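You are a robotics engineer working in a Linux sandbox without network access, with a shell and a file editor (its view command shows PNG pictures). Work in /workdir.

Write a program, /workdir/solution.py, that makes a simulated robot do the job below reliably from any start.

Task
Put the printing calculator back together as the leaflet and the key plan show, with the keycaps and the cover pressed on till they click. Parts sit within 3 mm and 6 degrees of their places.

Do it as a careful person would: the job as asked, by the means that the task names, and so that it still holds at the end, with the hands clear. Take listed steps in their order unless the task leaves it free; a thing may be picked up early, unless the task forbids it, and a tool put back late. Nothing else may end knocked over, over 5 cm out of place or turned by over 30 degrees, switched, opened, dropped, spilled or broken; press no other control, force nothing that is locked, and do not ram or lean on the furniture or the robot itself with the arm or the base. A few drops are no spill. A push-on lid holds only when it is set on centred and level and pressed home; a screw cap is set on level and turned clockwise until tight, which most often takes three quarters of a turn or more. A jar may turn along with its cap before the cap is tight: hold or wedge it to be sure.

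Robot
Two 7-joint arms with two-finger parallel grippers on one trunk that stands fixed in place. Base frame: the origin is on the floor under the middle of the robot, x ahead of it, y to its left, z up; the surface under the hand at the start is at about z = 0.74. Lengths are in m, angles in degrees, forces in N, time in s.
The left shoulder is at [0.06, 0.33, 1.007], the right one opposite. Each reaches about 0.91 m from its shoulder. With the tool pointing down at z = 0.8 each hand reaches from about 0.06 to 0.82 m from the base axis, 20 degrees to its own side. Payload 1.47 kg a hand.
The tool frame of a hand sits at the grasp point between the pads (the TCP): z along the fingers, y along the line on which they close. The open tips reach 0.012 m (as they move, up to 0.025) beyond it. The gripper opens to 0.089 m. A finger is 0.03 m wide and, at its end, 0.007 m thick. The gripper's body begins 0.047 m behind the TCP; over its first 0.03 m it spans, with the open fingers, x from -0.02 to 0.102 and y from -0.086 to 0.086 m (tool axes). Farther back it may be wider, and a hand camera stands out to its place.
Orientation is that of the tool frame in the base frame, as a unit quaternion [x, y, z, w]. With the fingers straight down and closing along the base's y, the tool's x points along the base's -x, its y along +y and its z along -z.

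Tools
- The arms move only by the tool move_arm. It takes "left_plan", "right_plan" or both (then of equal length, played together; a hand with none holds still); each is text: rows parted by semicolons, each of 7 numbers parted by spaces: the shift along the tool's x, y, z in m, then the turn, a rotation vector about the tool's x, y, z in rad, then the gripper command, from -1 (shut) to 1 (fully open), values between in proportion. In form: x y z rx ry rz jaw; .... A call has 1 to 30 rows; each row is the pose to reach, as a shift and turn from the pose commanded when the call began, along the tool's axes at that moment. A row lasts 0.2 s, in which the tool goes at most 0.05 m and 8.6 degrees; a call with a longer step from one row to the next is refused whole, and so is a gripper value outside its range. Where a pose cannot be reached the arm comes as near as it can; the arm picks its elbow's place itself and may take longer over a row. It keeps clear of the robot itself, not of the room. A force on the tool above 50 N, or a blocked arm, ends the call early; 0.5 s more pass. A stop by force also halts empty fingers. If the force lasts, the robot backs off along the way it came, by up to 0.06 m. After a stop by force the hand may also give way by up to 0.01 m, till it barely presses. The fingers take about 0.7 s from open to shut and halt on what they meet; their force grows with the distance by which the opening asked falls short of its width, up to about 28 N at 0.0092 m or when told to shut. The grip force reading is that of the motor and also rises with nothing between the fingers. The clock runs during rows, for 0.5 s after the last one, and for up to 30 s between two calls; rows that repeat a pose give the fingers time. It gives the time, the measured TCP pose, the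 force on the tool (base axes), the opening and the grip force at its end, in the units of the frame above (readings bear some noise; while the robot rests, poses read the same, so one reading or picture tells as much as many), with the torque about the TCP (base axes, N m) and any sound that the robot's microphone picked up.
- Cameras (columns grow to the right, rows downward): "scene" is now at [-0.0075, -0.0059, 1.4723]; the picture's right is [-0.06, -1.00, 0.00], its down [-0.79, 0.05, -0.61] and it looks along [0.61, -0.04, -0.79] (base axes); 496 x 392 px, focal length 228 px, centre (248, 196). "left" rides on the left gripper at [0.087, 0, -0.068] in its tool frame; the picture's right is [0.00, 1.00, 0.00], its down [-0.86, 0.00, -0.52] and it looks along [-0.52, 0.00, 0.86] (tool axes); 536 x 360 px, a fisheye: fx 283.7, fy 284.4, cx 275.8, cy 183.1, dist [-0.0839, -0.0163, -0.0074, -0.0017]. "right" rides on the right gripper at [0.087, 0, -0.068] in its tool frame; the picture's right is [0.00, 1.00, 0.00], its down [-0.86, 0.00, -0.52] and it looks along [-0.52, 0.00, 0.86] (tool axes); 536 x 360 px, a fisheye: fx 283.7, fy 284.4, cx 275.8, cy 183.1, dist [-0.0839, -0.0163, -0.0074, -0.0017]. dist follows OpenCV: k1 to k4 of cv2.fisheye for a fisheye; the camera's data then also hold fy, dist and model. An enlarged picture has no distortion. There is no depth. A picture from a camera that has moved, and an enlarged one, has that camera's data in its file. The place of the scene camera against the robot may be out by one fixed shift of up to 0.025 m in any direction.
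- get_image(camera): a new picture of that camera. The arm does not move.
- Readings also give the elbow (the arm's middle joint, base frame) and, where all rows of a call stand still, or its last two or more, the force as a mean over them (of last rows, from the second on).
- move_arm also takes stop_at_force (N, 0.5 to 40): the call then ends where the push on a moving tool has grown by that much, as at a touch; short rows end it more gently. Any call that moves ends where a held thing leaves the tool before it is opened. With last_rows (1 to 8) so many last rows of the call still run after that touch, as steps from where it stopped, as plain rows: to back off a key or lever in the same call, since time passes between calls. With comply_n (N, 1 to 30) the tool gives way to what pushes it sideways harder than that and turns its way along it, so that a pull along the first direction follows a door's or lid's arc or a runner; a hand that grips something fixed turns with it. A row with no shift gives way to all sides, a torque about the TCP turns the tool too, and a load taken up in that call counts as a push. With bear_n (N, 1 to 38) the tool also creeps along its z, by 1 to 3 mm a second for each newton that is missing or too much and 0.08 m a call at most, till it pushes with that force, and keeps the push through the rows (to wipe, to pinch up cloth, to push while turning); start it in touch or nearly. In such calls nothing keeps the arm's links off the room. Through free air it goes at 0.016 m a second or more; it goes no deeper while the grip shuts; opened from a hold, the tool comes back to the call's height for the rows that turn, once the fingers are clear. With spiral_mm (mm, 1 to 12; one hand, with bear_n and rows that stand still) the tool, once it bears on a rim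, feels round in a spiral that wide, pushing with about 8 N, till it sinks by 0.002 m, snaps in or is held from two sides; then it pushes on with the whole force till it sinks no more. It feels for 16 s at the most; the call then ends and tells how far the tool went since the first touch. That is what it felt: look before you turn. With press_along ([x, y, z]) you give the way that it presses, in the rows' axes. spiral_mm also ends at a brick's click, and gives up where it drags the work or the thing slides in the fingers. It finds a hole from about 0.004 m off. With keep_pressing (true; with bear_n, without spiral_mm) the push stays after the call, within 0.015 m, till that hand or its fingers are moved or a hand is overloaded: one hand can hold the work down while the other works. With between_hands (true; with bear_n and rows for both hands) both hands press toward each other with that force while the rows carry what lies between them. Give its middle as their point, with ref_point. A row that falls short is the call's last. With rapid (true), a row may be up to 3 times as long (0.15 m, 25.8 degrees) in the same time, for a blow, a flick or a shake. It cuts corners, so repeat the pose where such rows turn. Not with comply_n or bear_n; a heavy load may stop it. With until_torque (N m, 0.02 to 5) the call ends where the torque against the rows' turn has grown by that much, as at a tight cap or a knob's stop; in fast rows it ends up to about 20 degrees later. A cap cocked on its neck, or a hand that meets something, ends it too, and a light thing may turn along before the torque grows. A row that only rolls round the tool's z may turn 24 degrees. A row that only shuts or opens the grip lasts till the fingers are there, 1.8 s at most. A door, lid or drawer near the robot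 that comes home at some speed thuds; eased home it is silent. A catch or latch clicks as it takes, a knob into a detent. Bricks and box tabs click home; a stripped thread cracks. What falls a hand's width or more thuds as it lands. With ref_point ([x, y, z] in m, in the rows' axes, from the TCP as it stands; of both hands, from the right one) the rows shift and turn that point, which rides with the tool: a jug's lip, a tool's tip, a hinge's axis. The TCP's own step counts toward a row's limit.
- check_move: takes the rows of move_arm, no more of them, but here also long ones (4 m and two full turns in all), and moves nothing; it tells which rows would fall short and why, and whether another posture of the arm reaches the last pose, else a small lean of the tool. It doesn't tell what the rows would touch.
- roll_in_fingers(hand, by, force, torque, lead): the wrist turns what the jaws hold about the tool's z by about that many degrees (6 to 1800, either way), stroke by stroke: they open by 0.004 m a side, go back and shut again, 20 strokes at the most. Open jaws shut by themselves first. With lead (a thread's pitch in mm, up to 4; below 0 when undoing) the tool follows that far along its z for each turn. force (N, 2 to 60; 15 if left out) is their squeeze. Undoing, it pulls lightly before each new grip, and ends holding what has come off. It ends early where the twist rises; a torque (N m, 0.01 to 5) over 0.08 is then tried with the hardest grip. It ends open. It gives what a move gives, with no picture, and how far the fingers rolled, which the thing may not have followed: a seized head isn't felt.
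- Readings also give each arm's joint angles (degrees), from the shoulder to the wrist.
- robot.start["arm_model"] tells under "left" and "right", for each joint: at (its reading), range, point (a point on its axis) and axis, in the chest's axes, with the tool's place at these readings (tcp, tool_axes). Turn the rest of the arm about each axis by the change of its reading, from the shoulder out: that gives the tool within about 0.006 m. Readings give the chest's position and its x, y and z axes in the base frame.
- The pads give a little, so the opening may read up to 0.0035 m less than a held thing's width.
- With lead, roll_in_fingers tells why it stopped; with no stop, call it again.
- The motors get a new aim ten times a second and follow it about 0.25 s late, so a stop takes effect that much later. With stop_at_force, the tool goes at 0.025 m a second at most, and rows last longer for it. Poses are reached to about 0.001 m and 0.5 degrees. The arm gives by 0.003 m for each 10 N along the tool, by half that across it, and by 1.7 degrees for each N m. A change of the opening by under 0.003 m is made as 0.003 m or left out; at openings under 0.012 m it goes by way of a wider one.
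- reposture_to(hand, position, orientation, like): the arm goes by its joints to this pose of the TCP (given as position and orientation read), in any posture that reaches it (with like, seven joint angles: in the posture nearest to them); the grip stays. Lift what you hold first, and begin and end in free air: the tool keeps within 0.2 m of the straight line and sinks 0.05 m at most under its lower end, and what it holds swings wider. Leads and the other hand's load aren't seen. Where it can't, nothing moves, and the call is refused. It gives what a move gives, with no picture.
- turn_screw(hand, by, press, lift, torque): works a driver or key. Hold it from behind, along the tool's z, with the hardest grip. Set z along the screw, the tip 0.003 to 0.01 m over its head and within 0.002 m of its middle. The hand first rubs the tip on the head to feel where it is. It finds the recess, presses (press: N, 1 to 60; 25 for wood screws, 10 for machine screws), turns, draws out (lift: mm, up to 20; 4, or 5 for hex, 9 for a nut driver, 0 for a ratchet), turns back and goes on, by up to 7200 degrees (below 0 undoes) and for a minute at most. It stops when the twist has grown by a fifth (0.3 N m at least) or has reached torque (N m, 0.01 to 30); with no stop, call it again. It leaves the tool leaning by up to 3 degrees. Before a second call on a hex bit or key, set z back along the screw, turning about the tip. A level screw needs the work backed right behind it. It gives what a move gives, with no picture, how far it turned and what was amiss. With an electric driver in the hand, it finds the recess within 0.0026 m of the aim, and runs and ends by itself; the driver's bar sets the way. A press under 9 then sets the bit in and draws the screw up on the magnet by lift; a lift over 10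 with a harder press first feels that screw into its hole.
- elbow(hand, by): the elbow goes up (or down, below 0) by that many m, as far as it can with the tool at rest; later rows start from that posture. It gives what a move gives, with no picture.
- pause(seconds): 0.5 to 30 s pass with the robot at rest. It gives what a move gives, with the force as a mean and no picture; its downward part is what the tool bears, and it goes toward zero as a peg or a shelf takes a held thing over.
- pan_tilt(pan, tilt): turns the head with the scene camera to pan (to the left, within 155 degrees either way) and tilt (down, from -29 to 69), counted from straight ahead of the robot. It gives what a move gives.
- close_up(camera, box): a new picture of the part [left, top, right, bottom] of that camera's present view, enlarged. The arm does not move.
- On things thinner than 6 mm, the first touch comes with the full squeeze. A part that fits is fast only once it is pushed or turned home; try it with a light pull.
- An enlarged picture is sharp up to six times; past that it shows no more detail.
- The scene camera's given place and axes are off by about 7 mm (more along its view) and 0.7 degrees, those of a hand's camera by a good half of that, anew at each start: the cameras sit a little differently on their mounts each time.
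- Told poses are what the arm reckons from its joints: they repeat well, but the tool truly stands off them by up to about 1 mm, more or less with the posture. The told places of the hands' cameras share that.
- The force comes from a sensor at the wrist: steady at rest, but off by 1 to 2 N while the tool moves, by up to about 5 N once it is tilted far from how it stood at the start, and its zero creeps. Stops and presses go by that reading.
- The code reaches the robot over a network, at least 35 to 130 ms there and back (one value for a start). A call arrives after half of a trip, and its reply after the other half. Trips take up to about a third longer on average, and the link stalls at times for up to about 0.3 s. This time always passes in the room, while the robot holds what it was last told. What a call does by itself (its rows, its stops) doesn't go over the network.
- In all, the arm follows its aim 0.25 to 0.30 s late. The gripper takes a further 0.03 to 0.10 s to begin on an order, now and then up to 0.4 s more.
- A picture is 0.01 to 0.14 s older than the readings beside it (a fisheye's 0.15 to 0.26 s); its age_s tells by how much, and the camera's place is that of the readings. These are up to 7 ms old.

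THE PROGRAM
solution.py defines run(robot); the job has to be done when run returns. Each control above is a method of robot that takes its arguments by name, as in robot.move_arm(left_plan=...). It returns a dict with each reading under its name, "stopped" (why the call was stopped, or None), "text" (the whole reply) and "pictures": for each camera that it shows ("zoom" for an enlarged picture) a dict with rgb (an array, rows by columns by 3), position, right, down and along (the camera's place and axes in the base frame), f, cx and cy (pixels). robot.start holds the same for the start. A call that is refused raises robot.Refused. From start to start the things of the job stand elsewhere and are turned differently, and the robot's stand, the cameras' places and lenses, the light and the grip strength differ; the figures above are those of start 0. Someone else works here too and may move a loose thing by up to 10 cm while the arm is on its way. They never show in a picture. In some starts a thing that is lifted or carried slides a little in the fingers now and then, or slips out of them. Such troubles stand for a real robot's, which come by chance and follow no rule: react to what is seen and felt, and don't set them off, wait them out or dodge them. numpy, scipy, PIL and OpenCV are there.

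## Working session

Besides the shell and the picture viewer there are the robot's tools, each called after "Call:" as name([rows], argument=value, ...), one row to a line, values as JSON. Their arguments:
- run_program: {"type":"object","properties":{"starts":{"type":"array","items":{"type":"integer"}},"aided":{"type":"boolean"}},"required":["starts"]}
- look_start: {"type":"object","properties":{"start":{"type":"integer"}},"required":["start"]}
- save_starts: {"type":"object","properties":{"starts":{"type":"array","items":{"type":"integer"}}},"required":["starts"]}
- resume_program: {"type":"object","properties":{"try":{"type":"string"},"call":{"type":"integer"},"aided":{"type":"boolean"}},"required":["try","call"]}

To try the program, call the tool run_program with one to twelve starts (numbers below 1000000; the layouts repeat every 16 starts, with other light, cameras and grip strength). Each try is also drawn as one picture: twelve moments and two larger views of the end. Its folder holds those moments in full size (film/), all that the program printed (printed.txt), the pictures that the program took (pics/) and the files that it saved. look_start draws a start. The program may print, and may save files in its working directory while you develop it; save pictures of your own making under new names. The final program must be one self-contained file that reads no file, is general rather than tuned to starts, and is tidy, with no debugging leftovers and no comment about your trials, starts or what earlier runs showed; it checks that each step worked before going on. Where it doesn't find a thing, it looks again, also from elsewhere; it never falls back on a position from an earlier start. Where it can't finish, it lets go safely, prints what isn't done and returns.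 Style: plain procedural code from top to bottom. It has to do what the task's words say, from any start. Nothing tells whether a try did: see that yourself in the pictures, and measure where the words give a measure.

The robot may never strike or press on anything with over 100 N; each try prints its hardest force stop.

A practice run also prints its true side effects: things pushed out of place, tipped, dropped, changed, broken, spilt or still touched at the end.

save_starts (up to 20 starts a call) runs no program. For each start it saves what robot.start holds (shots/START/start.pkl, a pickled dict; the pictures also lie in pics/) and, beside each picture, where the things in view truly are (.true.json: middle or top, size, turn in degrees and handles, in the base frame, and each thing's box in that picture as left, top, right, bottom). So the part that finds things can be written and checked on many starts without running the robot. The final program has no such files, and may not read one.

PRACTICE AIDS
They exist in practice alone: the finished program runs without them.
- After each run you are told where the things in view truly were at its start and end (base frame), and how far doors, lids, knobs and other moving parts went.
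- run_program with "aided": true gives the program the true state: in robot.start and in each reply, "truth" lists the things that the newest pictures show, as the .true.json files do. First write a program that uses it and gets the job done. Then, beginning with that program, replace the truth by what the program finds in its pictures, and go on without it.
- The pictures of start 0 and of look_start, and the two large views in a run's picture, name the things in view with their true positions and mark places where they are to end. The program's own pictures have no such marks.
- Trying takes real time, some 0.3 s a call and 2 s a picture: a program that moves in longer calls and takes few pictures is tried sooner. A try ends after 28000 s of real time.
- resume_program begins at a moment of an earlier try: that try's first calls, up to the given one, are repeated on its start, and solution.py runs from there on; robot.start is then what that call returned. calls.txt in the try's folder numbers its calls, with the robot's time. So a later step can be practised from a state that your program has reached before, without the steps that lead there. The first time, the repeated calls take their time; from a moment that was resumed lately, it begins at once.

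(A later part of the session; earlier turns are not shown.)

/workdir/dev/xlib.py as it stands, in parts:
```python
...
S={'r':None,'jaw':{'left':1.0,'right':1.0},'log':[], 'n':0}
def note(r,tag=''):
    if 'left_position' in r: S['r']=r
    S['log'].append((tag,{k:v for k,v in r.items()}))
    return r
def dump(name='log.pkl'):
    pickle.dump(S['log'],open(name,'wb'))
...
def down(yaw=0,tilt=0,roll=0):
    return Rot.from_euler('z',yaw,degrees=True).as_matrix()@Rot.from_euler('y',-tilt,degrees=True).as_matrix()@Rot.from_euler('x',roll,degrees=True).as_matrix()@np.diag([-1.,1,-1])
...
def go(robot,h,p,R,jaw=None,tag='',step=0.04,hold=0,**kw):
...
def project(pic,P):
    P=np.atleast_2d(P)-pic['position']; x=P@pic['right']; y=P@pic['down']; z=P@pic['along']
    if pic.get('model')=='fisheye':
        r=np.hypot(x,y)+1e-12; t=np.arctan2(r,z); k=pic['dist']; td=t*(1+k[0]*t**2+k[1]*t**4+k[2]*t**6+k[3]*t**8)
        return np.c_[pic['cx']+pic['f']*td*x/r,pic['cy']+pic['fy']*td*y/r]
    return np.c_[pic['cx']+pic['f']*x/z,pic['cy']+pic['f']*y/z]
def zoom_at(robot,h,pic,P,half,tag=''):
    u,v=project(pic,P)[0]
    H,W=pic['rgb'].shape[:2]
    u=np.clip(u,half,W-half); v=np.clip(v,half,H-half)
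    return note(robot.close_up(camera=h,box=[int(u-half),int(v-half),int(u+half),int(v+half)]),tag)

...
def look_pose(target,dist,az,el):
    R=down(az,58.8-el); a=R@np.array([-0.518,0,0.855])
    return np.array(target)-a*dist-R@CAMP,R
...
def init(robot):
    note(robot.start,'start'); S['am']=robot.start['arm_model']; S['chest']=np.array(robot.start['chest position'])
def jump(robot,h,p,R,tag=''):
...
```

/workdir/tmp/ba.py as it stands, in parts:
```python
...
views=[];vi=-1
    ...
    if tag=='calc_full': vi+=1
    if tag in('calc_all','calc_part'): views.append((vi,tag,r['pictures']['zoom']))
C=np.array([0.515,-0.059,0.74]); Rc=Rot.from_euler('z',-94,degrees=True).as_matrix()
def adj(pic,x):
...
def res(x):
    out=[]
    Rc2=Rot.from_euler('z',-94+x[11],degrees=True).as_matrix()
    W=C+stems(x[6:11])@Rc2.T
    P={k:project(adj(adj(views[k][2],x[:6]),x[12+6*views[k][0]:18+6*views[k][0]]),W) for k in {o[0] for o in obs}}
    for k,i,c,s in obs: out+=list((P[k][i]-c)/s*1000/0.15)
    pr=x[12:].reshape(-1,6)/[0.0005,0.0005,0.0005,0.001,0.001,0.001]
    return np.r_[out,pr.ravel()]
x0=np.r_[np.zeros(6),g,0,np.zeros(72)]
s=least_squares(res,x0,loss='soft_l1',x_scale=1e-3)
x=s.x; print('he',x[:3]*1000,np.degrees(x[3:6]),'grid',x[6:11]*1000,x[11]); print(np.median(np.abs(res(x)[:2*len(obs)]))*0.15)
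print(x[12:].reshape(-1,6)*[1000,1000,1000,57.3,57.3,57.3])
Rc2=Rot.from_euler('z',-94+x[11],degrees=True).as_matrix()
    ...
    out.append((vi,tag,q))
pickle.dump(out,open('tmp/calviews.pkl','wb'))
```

```bash
cd /workdir; python3 - <<'E'
s=open('tmp/ba.py').read()
s=s.replace("C=np.array([0.515","""for tag,r in pickle.load(open('runs/004_start7/log.pkl','rb')):
    if tag=='calc2': vi+=1
    if tag=='z': views.append((vi,'near',r['pictures']['zoom']))
C=np.array([0.515""",1)
s=s.replace("np.zeros(72)","np.zeros(6*16)").replace("return np.r_[out,pr.ravel()]","return np.r_[out,pr.ravel(),x[:3]/0.004]").replace("/s*1000/0.15","/s*1000/0.2")
s=s.replace("print(x[12:].reshape(-1,6)*[1000,1000,1000,57.3,57.3,57.3])","print(np.abs(x[12:].reshape(-1,6)*[1000,1000,1000,57.3,57.3,57.3]).max(1))")
s=s.replace("s=least_squares(res,x0,loss='soft_l1',x_scale=1e-3)","""def rho(x):
    r=res(x); n=2*len(obs); r[:n]=np.sign(r[:n])*np.sqrt(np.log1p(r[:n]**2)); return r
s=least_squares(rho,x0,x_scale=1e-3,max_nfev=40)""")
open('tmp/ba.py','w').write(s)
E
python3 tmp/ba.py
```

```text
343
he [ 3.877   1.3618 -1.2956] [ 0.0832 -0.3009  0.6147] grid [ -58.4514 -104.0232   26.9622   27.0721   39.3937] -0.5490514383047205
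0.0849883804116884
[0.5899 1.1637 0.2138 0.5726 0.2514 1.065  0.5509 0.6911 0.3417 0.3302 0.2867 1.0448 1.2957 0.6651 0.3246 0.673 ]
```

```bash
cd /workdir; cat > tmp/ortho.py <<'E'
import pickle,numpy as np,cv2,sys
sys.path.insert(0,'dev')
from xlib import project
V=pickle.load(open('tmp/calviews.pkl','rb'))
def plane(pic,o,u,v,ur,vr,s=6,grid=10,gain=1.0):
    U,Vv=np.meshgrid(np.arange(ur[0],ur[1],1/s),np.arange(vr[1],vr[0],-1/s))
    P=(np.array(o)+U[...,None]*np.array(u)+Vv[...,None]*np.array(v))/1000
    uv=(project(pic,P.reshape(-1,3))-0.5).reshape(*U.shape,2).astype(np.float32)
    im=cv2.remap(pic['rgb'],uv[...,0],uv[...,1],cv2.INTER_CUBIC)
    im=(255*(im/255.)**gain).astype(np.uint8)[...,::-1].copy()
    if grid:
        ov=im.copy()
        for a in range(int(np.ceil(ur[0]/grid))*grid,ur[1],grid):
            x=int(round((a-ur[0])*s)); cv2.line(ov,(x,0),(x,9999),(0,255,0),1); cv2.putText(im,str(a),(x+1,10),0,0.35,(0,255,255),1)
        for a in range(int(np.ceil(vr[0]/grid))*grid,vr[1],grid):
            y=int(round((vr[1]-a)*s)); cv2.line(ov,(0,y),(9999,y),(0,255,0),1); cv2.putText(im,str(a),(1,y-1),0,0.35,(0,255,255),1)
        im=cv2.addWeighted(im,0.8,ov,0.2,0)
    return im
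if __name__=='__main__':
    A=[p for vi,t,p in V if t=='calc_all']
    best=[]
    for z in np.arange(18,34,1.0):
        ims=[plane(A[k],(0,0,z),(1,0,0),(0,1,0),(-82,0),(-118,10),s=2,grid=0).astype(float).mean(2) for k in (1,5,7,10)]
        print(z,np.median(np.abs(np.gradient(ims[0])[0])).round(2),np.mean([np.corrcoef(ims[a].ravel(),ims[b].ravel())[0,1] for a in range(4) for b in range(a)]).round(3))
    cv2.imwrite('tmp/a.png',np.hstack([plane(A[k],(0,0,25),(1,0,0),(0,1,0),(-92,92),(-128,128),s=5,gain=0.7) for k in (0,9)]))
E
python3 tmp/ortho.py
```

```text
18.0 0.67 0.333
19.0 0.67 0.328
20.0 0.67 0.314
21.0 0.67 0.295
22.0 0.67 0.279
23.0 0.67 0.271
24.0 0.67 0.27
25.0 0.67 0.283
26.0 0.67 0.303
27.0 0.67 0.325
28.0 0.67 0.35
29.0 0.67 0.375
30.0 0.67 0.395
31.0 0.67 0.406
32.0 0.67 0.401
33.0 0.67 0.395
```

View /workdir/tmp/a.png

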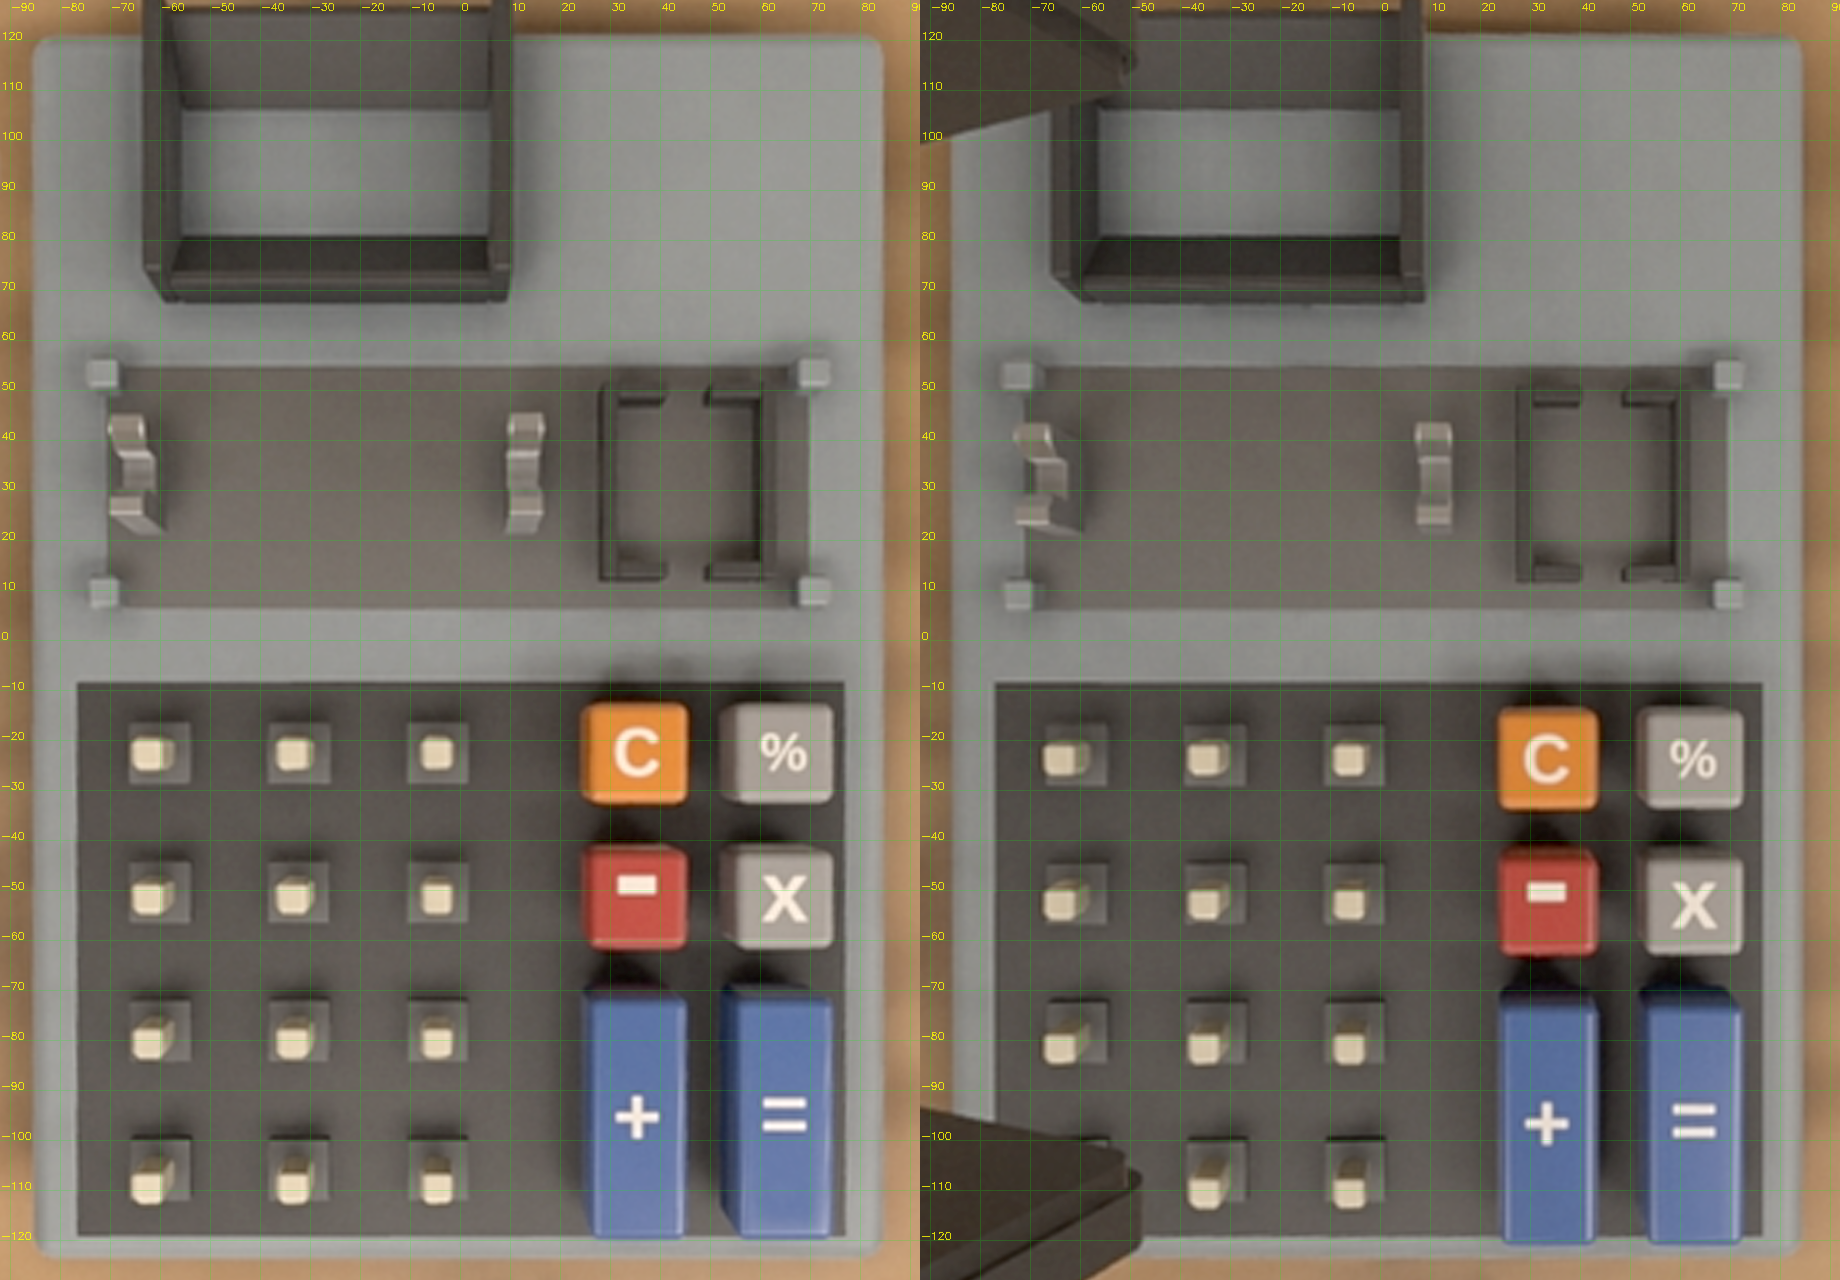

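```bash
cd /workdir; cat > tmp/ba2.py <<'E'
import pickle,numpy as np,cv2,sys
sys.path.insert(0,'dev'); sys.path.insert(0,'tmp')
from xlib import project
from scipy.spatial.transform import Rotation as Rot
from scipy.optimize import least_squares
from scipy.ndimage import map_coordinates, gaussian_filter
np.set_printoptions(precision=2,suppress=True,linewidth=160)
V=pickle.load(open('tmp/calviews.pkl','rb'))
def adj(pic,x):
    R=np.c_[pic['right'],pic['down'],pic['along']]
    q=dict(pic); q['position']=pic['position']+R@x[:3]/1000; R=R@Rot.from_rotvec(x[3:6]/1000).as_matrix()
    q['right'],q['down'],q['along']=R.T; return q
# rectangles: x0,x1,y0,y1,z, polarity(+1 inside brighter), contrast
rects={'panel':[-75.5,73.5,-117,-9,31],'bay':[-69.5,67.5,5.5,53,31],'minus':[28.2,35.5,-49.5,-46,48],'eq1':[56,64,-90.3,-88.8,48],'eq2':[56,64,-94.6,-93,48]}
rects={k:rects[k] for k in ('panel','bay')}
names=list(rects); g0=np.concatenate([rects[k] for k in names]).astype(float)
def samples(g):
    P=[];N=[]
    for x0,x1,y0,y1,z in g.reshape(-1,5):
        for t in np.linspace(0.06,0.94,30):
            P+=[[x0+(x1-x0)*t,y0,z],[x0+(x1-x0)*t,y1,z],[x0,y0+(y1-y0)*t,z],[x1,y0+(y1-y0)*t,z]]; N+=[[0,-1,0],[0,1,0],[-1,0,0],[1,0,0]]
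    return np.array(P)/1000,np.array(N)/1000
def stems(g): return np.array([[g[0]+i*g[2],g[1]+j*g[3],g[4]] for j in range(4) for i in range(3)])/1000
sg=np.array([-58.45,-104.0,27,27,39.4])
sobs=[]
for k,(vi,tag,pic) in enumerate(V):
    im=pic['rgb'].astype(float)
    m=((im[...,0]>80)&(im[...,0]-im[...,2]>20)&(im[...,1]>0.8*im[...,0])&(im[...,2]>0.5*im[...,0])).astype(np.uint8)
    m=cv2.morphologyEx(m,cv2.MORPH_OPEN,np.ones((3,3)))
    n,lab,st,cen=cv2.connectedComponentsWithStats(m)
    W=stems(sg); uv=project(pic,W); s=pic['f']/((W-pic['position'])@pic['along'])
    for i in range(12):
        d=np.linalg.norm(cen[1:]-uv[i],axis=1)
        if n<2: continue
        j=d.argmin()+1; x,y,w,h,a=st[j]
        if d[j-1]<0.001*s[i] and 20e-6<a/s[i]**2<90e-6 and x>0 and y>0 and x+w<536 and y+h<536: sobs.append((k,i,cen[j]+0.5,s[i]))
nv=16; x=np.r_[g0,sg,np.zeros(6),np.zeros(6*nv)]; ng=len(g0)
cam=lambda x,k: adj(adj(V[k][2],x[ng+5:ng+11]),x[ng+11+6*V[k][0]:ng+17+6*V[k][0]])
for it,wmm in enumerate((3,1.5,1)):
    P,N=samples(x[:ng]); obs=[]
    for k,(vi,tag,pic) in enumerate(V):
        q=cam(x,k); G=gaussian_filter(pic['rgb'].astype(float).mean(2),0.7)
        uv=project(q,P); T=np.c_[-N[:,1],N[:,0],N[:,2]]; t=project(q,P+T)-uv; n=np.c_[t[:,1],-t[:,0]]; n/=np.linalg.norm(n,axis=1)[:,None]
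        d=project(q,P+N)-uv; n*=np.sign((d*n).sum(1))[:,None]; s=q['f']/((P-q['position'])@q['along'])/1000
        ok=(uv>12).all(1)&(uv<524).all(1)&(s>0)
        idx=[];pts=[]
        for i in np.where(ok)[0]:
            o=np.arange(-wmm*s[i],wmm*s[i]+0.01,0.25); pr=map_coordinates(G,(uv[i]-0.5+o[:,None]*n[i]).T[::-1],order=1); gr=np.gradient(pr)*4
            j=gr.argmax()
            if 1<j<len(o)-2 and gr[j]>6: 
                w=np.clip(gr-0.6*gr[j],0,None)*(abs(o-o[j])<2); idx.append(i); pts.append(uv[i]+n[i]*(w@o/w.sum()))
        if idx: obs.append((k,np.array(idx),np.array(pts),n[idx],s[idx]))
    def res(x):
        P,_=samples(x[:ng]); W=stems(x[ng:ng+5]); C={k:cam(x,k) for k in range(len(V))}
        r=[((project(C[k],P[idx])-pts)*n).sum(1)/s for k,idx,pts,n,s in obs]
        r+=[(project(C[k],W[i])[0]-c)/s*1000 for k,i,c,s in sobs]
        r=np.concatenate(r); res.raw=r; r=r/0.12; r=np.sign(r)*np.sqrt(np.log1p(r**2))
        return np.r_[r,(x[ng+11:].reshape(-1,6)/[0.5,0.5,0.5,1,1,1]).ravel(),x[ng+5:ng+11]/4]
    x=least_squares(res,x,max_nfev=12).x; res(x)
    print(x[:ng].reshape(-1,5),x[ng:ng+5],x[ng+5:ng+11],np.median(abs(res.raw)),len(res.raw))
pickle.dump([(vi,t,cam(x,k)) for k,(vi,t,p) in enumerate(V)],open('tmp/calviews2.pkl','wb'))
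E
time python3 tmp/ba2.py
```

```text
[[ -75.93   75.17 -117.37   -8.25   30.12]
 [ -69.96   68.2     5.99   53.83   30.27]] [ -58.86 -104.31   26.99   27.24   38.95] [ 0.71  0.17 -0.81 -0.05 -2.7  -0.49] 0.057586228582199944 7289
[[ -75.95   75.18 -117.41   -8.26   30.18]
 [ -69.99   68.19    5.98   53.83   30.33]] [ -58.9  -104.31   27.     27.23   38.96] [ 0.73  0.19 -0.91 -0.09 -2.73 -0.51] 0.0535293977909133 6923
[[ -75.95   75.18 -117.41   -8.26   30.19]
 [ -69.98   68.2     5.97   53.82   30.34]] [ -58.89 -104.31   27.     27.23   38.96] [ 0.73  0.18 -0.91 -0.17 -2.74 -0.53] 0.053399860390338436 6826
real	0m55.054s
user	1m1.031s
sys	0m0.316s
```

```bash
cd /workdir; python3 - <<'E'
import pickle,numpy as np
V=pickle.load(open('tmp/calviews2.pkl','rb'))
for vi,t,p in V: p['position']=p['position']+[0.0009,0.0001,0]
pickle.dump(V,open('tmp/calviews.pkl','wb'))
E
cat > tmp/o2.py <<'E'
import sys; sys.path.insert(0,'tmp')
from ortho import *
def get(vi,j): return [p for v,t,p in V if v==vi][j]
X,Y,Z=(1,0,0),(0,1,0),(0,0,1)
ims=[plane(get(4,3),(-67,0,0),Y,Z,(10,50),(24,60),s=14,grid=2,gain=0.6),
 plane(get(11,2),(14,0,0),Y,Z,(10,50),(24,60),s=14,grid=2,gain=0.6),
 plane(get(2,1),(0,-107,0),X,Z,(-50,-10),(24,60),s=14,grid=2,gain=0.6)]
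row2=[plane(get(4,3),(-63,0,0),Y,Z,(60,130),(24,60),s=12,grid=5,gain=0.5),plane(get(2,2),(0,12,0),X,Z,(10,80),(24,60),s=12,grid=5,gain=0.5)]
cv2.imwrite('tmp/a.png',np.vstack([np.hstack(ims),np.hstack(row2)]))
E
python3 tmp/o2.py
```

```text
(no output)
```

View /workdir/tmp/a.png

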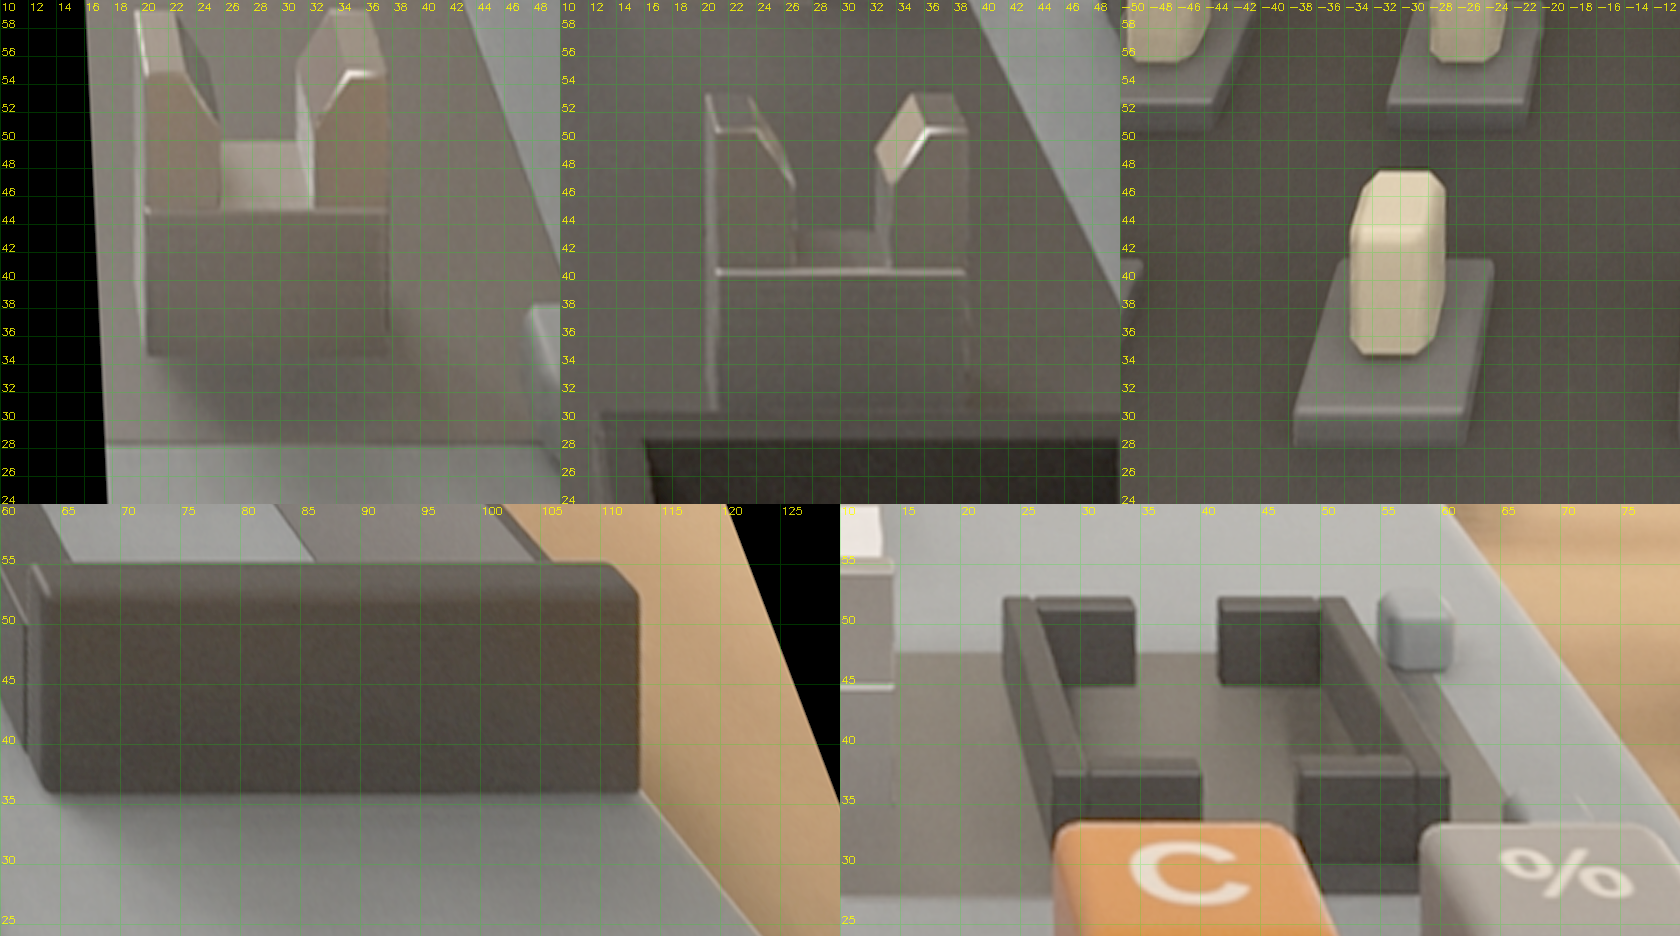

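```bash
cd /workdir; cat > tmp/o2.py <<'E'
import sys; sys.path.insert(0,'tmp')
from ortho import *
def get(vi,j): return [p for v,t,p in V if v==vi][j]
X,Y,Z=(1,0,0),(0,1,0),(0,0,1)
rows=[]
for vi in (0,8,10):
    rows.append(np.hstack([plane(get(vi,3),(0,0,50.6),X,Y,(-76,-54),(4,58),s=9,grid=2,gain=0.6),plane(get(vi,2),(0,0,50.6),X,Y,(2,22),(4,58),s=9,grid=2,gain=0.6),
      plane(get(vi,2),(0,0,37.6),X,Y,(24,76),(4,58),s=9,grid=2,gain=0.5),plane(get(vi,3),(0,0,50.6),X,Y,(-70,16),(60,126),s=9*54/66,grid=5,gain=0.5)[:486]]))
cv2.imwrite('tmp/a.png',np.vstack(rows))
E
python3 tmp/o2.py
```

```text
(no output)
```

View /workdir/tmp/a.png

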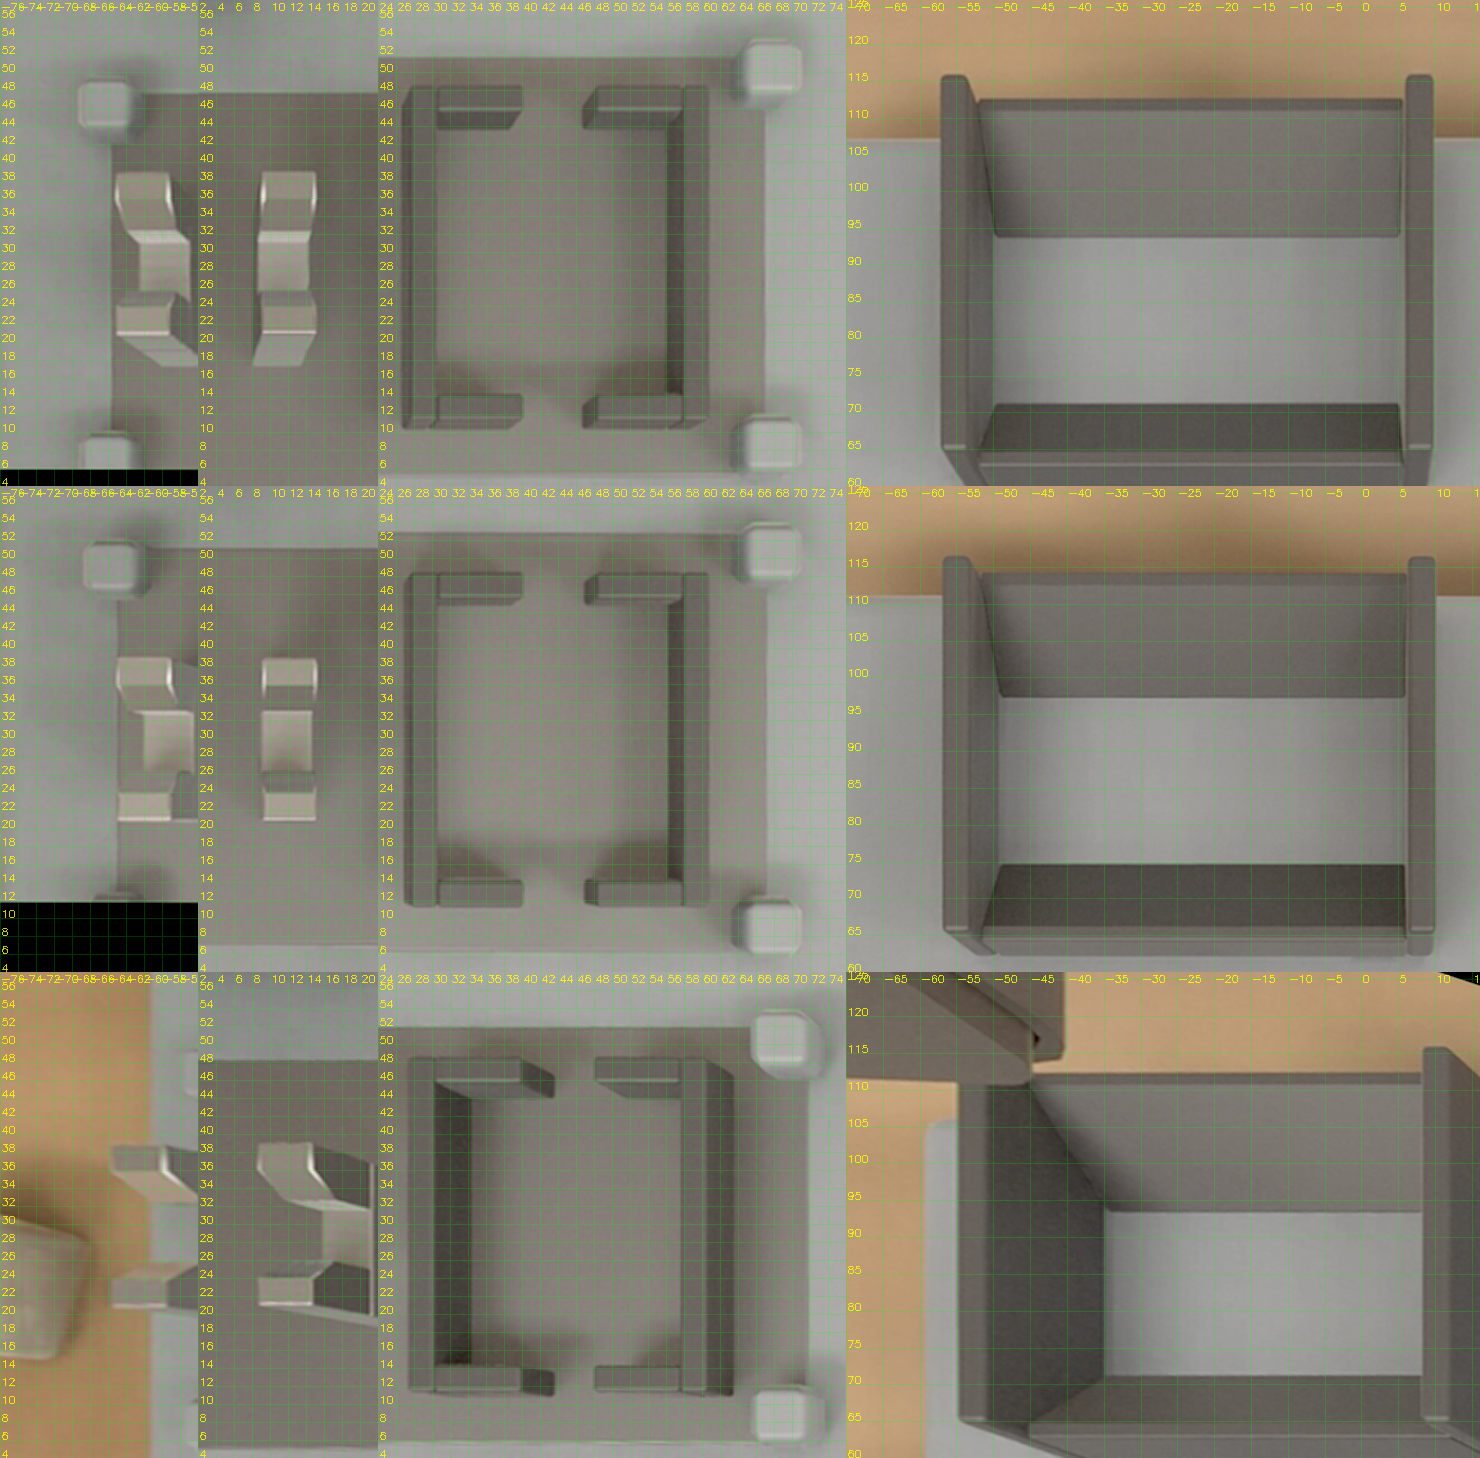

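```bash
cd /workdir; cat > tmp/tri.py <<'E'
import sys; sys.path.insert(0,'tmp')
from ortho import *
from scipy.ndimage import map_coordinates, gaussian_filter
np.set_printoptions(precision=2,suppress=True)
# multi-view search of one straight edge: direction axis, along-range, guess of the two other coords
G=[(p,gaussian_filter(p['rgb'].astype(float),(0.8,0.8,0))) for v,t,p in V if t!='calc_all' and v!=4]
def edge(name,ax,rng,a,z,w=3,wz=4):
    ts=np.linspace(*rng,10); A=np.arange(a-w,a+w,0.1); Zs=np.arange(z-wz,z+wz,0.1); S=np.zeros((len(Zs),len(A))); nv=0
    for p,g in G:
        AA,ZZ,TT=np.meshgrid(A,Zs,ts); P=np.stack([TT,AA,ZZ] if ax=='x' else [AA,TT,ZZ],-1)/1000
        uv=project(p,P.reshape(-1,3))-0.5
        if uv.min()<2 or uv.max()>533: continue
        v=np.stack([map_coordinates(g[...,c],uv.T[::-1],order=1).reshape(AA.shape).mean(2) for c in range(3)],-1)
        gr=np.linalg.norm(np.gradient(v,axis=1),axis=-1); S+=gr/(gr.max()+0.5); nv+=1
    i,j=np.unravel_index(S.argmax(),S.shape); print(name,'at %.1f z %.1f'%(A[j],Zs[i]),nv,round(S.max(),1))
if __name__=='__main__':
    edge('slope front foot','x',(-40,-10),77,30); edge('slope back foot','x',(-40,-10),103,30)
    edge('slope back top','x',(-40,-10),115,45,4,6); edge('slope front top','x',(-40,-10),66,45,3,6)
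    edge('left wall out','y',(75,105),-58,47,2); edge('left wall in','y',(75,105),-54,47,2); edge('right wall out','y',(75,105),10,47,2); edge('right wall in','y',(75,105),6,47,2)
    edge('inner left foot','y',(80,100),-54,30,2,2); edge('inner right foot','y',(80,100),6,30,2,2)
    edge('body left','y',(-80,0),-85,29); edge('body right','y',(60,100),85,29); edge('body back','x',(30,70),120,29); edge('body front','x',(-50,0),-122,29)
    edge('minus l','y',(-48.5,-46.5),29,47,2);edge('minus r','y',(-48.5,-46.5),36.3,47,2);edge('minus t','x',(31,34),-45.6,47,1.5);edge('minus b','x',(31,34),-49.4,47,1.5)
    edge('plus key l','y',(-105,-75),24,46,2);edge('plus key r','y',(-105,-75),42,46,2);edge('eq key l','y',(-105,-75),51,46,2);edge('eq key r','y',(-105,-75),69,46,2)
    edge('plus key back','x',(28,38),-68,46,2);edge('plus key front','x',(28,38),-113,46,2);edge('C back','x',(28,38),-13.5,46,2)
    edge('post x out','y',(50,53),71,35,1.5,2);edge('post x in','y',(50,53),65.4,35,1.5,2);edge('post y out','x',(67,70),54.4,35,1.5,2);edge('post y out2','x',(67,70),5.6,35,1.5,2);edge('post x out2','y',(50,53),-71,35,1.5,2)
    edge('stem x','y',(-51,-48.5),-34,43,1.2,3);edge('stem x','y',(-51,-48.5),-28,43,1.2,3);edge('stem y','x',(-32,-30),-46.7,43,1.2,3);edge('stem y','x',(-32,-30),-52.7,43,1.2,3)
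E
python3 tmp/tri.py
```

```text
slope front foot at 79.5 z 30.8 20 14.7
slope back foot at 104.1 z 30.4 19 15.6
slope back top at 117.8 z 42.2 18 13.9
slope front top at 67.9 z 42.2 20 9.6
left wall out at -57.9 z 47.7 18 15.1
left wall in at -54.4 z 48.0 18 9.6
right wall out at 10.0 z 47.5 22 15.9
right wall in at 6.1 z 47.8 21 13.0
inner left foot at -54.2 z 30.7 19 11.6
inner right foot at 6.8 z 28.9 26 12.0
body left at -84.9 z 26.4 8 5.7
body right at 84.4 z 28.1 7 6.0
body back at 119.4 z 29.0 10 8.4
body front at -122.7 z 27.7 8 3.3
minus l at 29.3 z 46.3 10 7.5
minus r at 36.1 z 46.2 10 7.3
minus t at -44.8 z 46.0 10 9.4
minus b at -48.0 z 46.1 10 9.6
plus key l at 25.1 z 46.9 7 5.4
plus key r at 41.7 z 46.6 4 3.4
eq key l at 51.3 z 46.3 4 3.7
eq key r at 68.9 z 45.3 2 1.6
plus key back at -67.8 z 45.6 9 6.7
plus key front at -111.2 z 45.0 4 2.6
C back at -13.7 z 45.6 23 18.0
post x out at 71.6 z 35.8 19 10.8
post x in at 65.4 z 36.6 19 14.0
post y out at 53.3 z 36.6 19 13.0
post y out2 at 6.2 z 36.0 20 17.4
post x out2 at -71.6 z 35.8 19 11.0
stem x at -33.7 z 42.8 17 14.2
stem x at -28.4 z 42.6 17 13.1
stem y at -46.8 z 42.8 17 15.4
stem y at -52.1 z 42.3 17 13.1
```

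```bash
cd /workdir; cat > tmp/t2.py <<'E'
import sys; sys.path.insert(0,'tmp')
from ortho import *
def get(vi,j): return [p for v,t,p in V if v==vi][j]
X,Y,Z=(1,0,0),(0,1,0),(0,0,1)
ims=[]
for vi,j in ((0,1),(9,1),(13,0)):
    ims.append(plane(get(vi,j),(0,0,43),X,Y,(-66,4),(-112,-14),s=8,grid=2,gain=0.8))
cv2.imwrite('tmp/a.png',np.hstack(ims))
E
python3 tmp/t2.py
```

```text
(no output)
```

View /workdir/tmp/a.png

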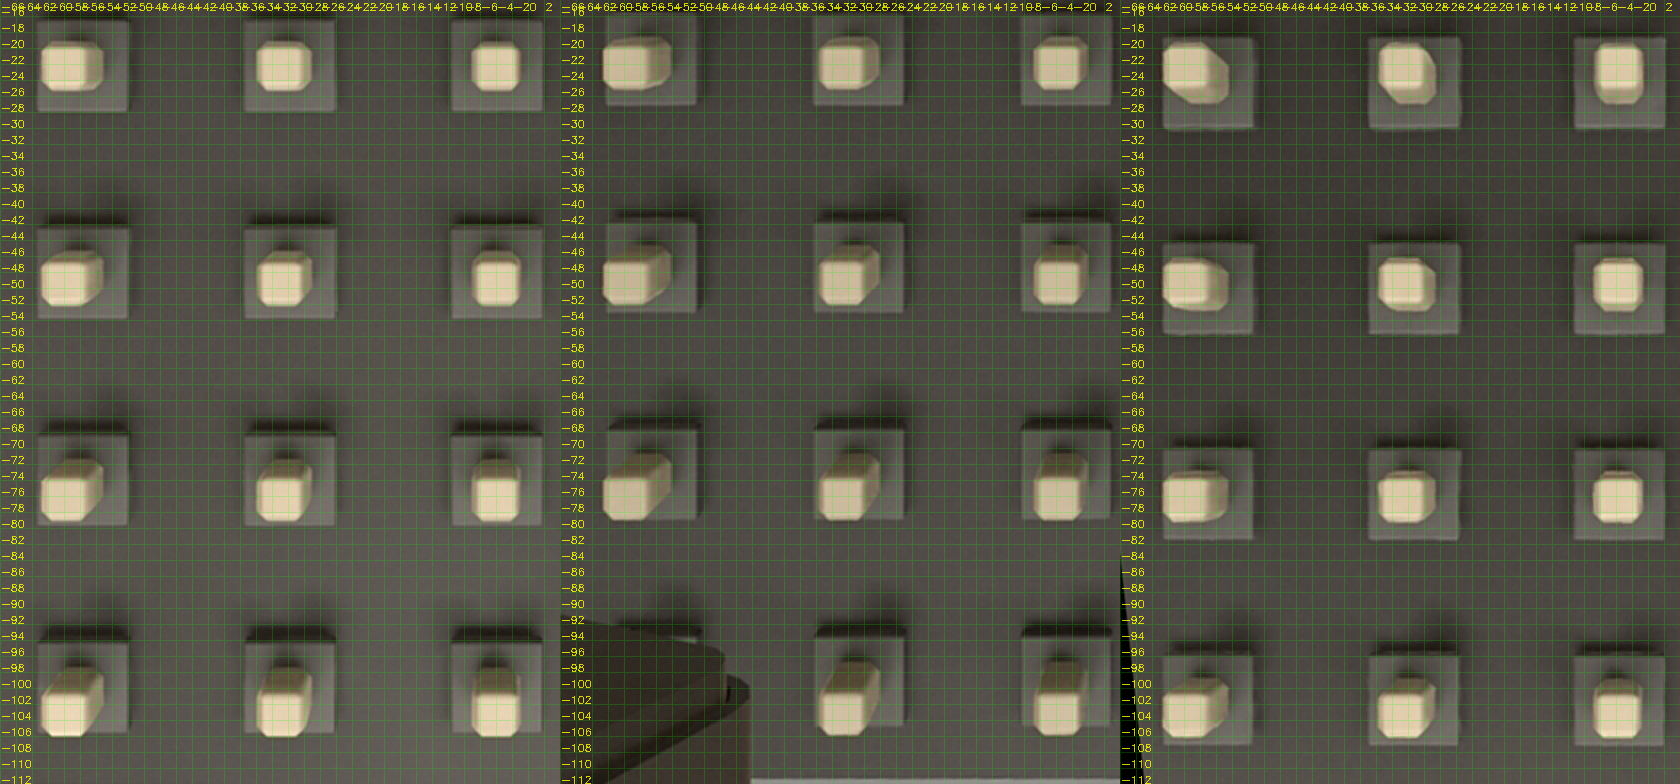

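```bash
cd /workdir
cat > dev/e3.py <<'E'
def jaw_of(g): return float(np.clip(g/0.089*2-1,-1,1))
def run(robot):
    init(robot)
    jump(robot,'left',[0.30,0.45,1.0],down(-40),tag='l')
    h='right'; R=down(-30)
    jump(robot,h,[0.40,-0.22,0.82],R,tag='a')
    for g in (0.089,0.056,0.03,0.018,0.0):
        go(robot,h,[0.40,-0.22,0.772],R,jaw=jaw_of(g),hold=4,tag='open')
        r=go(robot,h,[0.40,-0.22,0.745],R,step=0.002,stop_at_force=3,tag='touch')
        P(g,r['right_position'],r['text'].split('\n')[-1][:200] if 0 else r['stopped'])
    go(robot,h,[0.40,-0.22,0.88],R,jaw=jaw_of(0.04))
    K=np.array([0.463,0.064,0.74]); R=down(62-90)
    jump(robot,h,K+[0,0,0.12],R)
    go(robot,h,K+[0,0,0.07],R,hold=1)
    pic=note(robot.get_image(camera=h),'pre_full')['pictures'][h]
    zoom_at(robot,h,pic,K+[0,0,0.01],45,'pre')
    go(robot,h,K+[0,0,0.032],R,hold=1)
    r=go(robot,h,K+[0,0,0.032],R,jaw=-1,hold=4,tag='shut'); P(r['text'])
    pic=note(robot.get_image(camera=h),'in_full')['pictures'][h]
    zoom_at(robot,h,pic,K+[0,0,0.008],45,'in')
    go(robot,h,K+[0,0,0.15],R)
    Rs=down(90,80); ps=np.array([0.42,0.0,0.95])
    jump(robot,h,ps,Rs)
    tip=ps+Rs[:,2]*0.028
    Rl=down(-90,70); 
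    for dist,dz in ((0.17,0),):
        p,Rl=look_pose(tip,0.2,-90,-10)
        if jump(robot,'left',p,Rl):
            pic=note(robot.get_image(camera='left'),'under_full')['pictures']['left']
            zoom_at(robot,'left',pic,tip,35,'under')
        p,Rl=look_pose(tip,0.2,-60,15)
        if jump(robot,'left',p,Rl):
            pic=note(robot.get_image(camera='left'),'under_full')['pictures']['left']
            zoom_at(robot,'left',pic,tip,35,'under')
    jump(robot,'left',[0.30,0.45,1.0],down(-40),tag='l')
    Rc=Rot.from_euler('z',-94.55,degrees=True).as_matrix(); C=np.array([0.515,-0.059,0.74])+Rc@[-0.0009,-0.0001,0]
    T=C+Rc@[-0.031,-0.0494,0.043]; R=down(-4.55)
    jump(robot,h,T+[0,0,0.11],R)
    go(robot,h,T+[0,0,0.032+0.008],R,hold=2,tag='hover')
    pic=note(robot.get_image(camera=h),'hov_full')['pictures'][h]
    zoom_at(robot,h,pic,T+[0,0,0.015],45,'hov')
    zoom_at(robot,h,pic,T,150,'hov_wide')
    dump()
E
cat dev/xlib.py dev/e3.py > solution.py
```

```text
(no output)
```

Call:
run_program(starts=[7], aided=true)

```text
start 7: the program ran to its end; ended at 55 s after 35 calls; force stops 0; side effects: calc key five is still touched; picture: runs/007_start7/film.png
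truly, at the start (base frame, m): printing calculator middle [0.515, -0.059, 0.765], turned -94.0 degrees; platen roller middle [0.696, -0.147, 0.748], turned -122.0 degrees; ink cartridge middle [0.592, -0.205, 0.751], turned 81.0 degrees; tally roll middle [0.712, -0.306, 0.764], turned 167.0 degrees; number keycap middle [0.463, 0.064, 0.747], turned 62.0 degrees; number keycap middle [0.507, 0.066, 0.747], turned -137.0 degrees; number keycap middle [0.625, 0.212, 0.747], turned 132.0 degrees; number keycap middle [0.566, 0.234, 0.747], turned -42.0 degrees; number keycap middle [0.705, -0.024, 0.747], turned -104.0 degrees; number keycap middle [0.529, 0.183, 0.747], turned 172.0 degrees; number keycap middle [0.575, 0.179, 0.747], turned 155.0 degrees; number keycap middle [0.557, 0.071, 0.747], turned 71.0 degrees; number keycap middle [0.356, -0.064, 0.747], turned 130.0 degrees; number keycap middle [0.458, 0.287, 0.747], turned -84.0 degrees; number keycap middle [0.619, 0.321, 0.747], turned -28.0 degrees; number keycap middle [0.419, 0.113, 0.747], turned -147.0 degrees
truly, at the end (base frame, m): printing calculator middle [0.515, -0.059, 0.765], turned -94.0 degrees; platen roller middle [0.696, -0.147, 0.748], turned -122.0 degrees; ink cartridge middle [0.592, -0.205, 0.751], turned 81.0 degrees; tally roll middle [0.712, -0.306, 0.764], turned 167.0 degrees; number keycap middle [0.467, -0.021, 0.8], turned 86.0 degrees; number keycap middle [0.507, 0.066, 0.747], turned -137.0 degrees; number keycap middle [0.625, 0.212, 0.747], turned 132.0 degrees; number keycap middle [0.566, 0.234, 0.747], turned -42.0 degrees; number keycap middle [0.705, -0.024, 0.747], turned -104.0 degrees; number keycap middle [0.529, 0.183, 0.747], turned 172.0 degrees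; number keycap middle [0.575, 0.179, 0.747], turned 155.0 degrees; number keycap middle [0.557, 0.071, 0.747], turned 71.0 degrees; number keycap middle [0.356, -0.064, 0.747], turned 130.0 degrees; number keycap middle [0.458, 0.287, 0.747], turned -84.0 degrees; number keycap middle [0.619, 0.321, 0.747], turned -28.0 degrees; number keycap middle [0.419, 0.113, 0.747], turned -147.0 degrees
```

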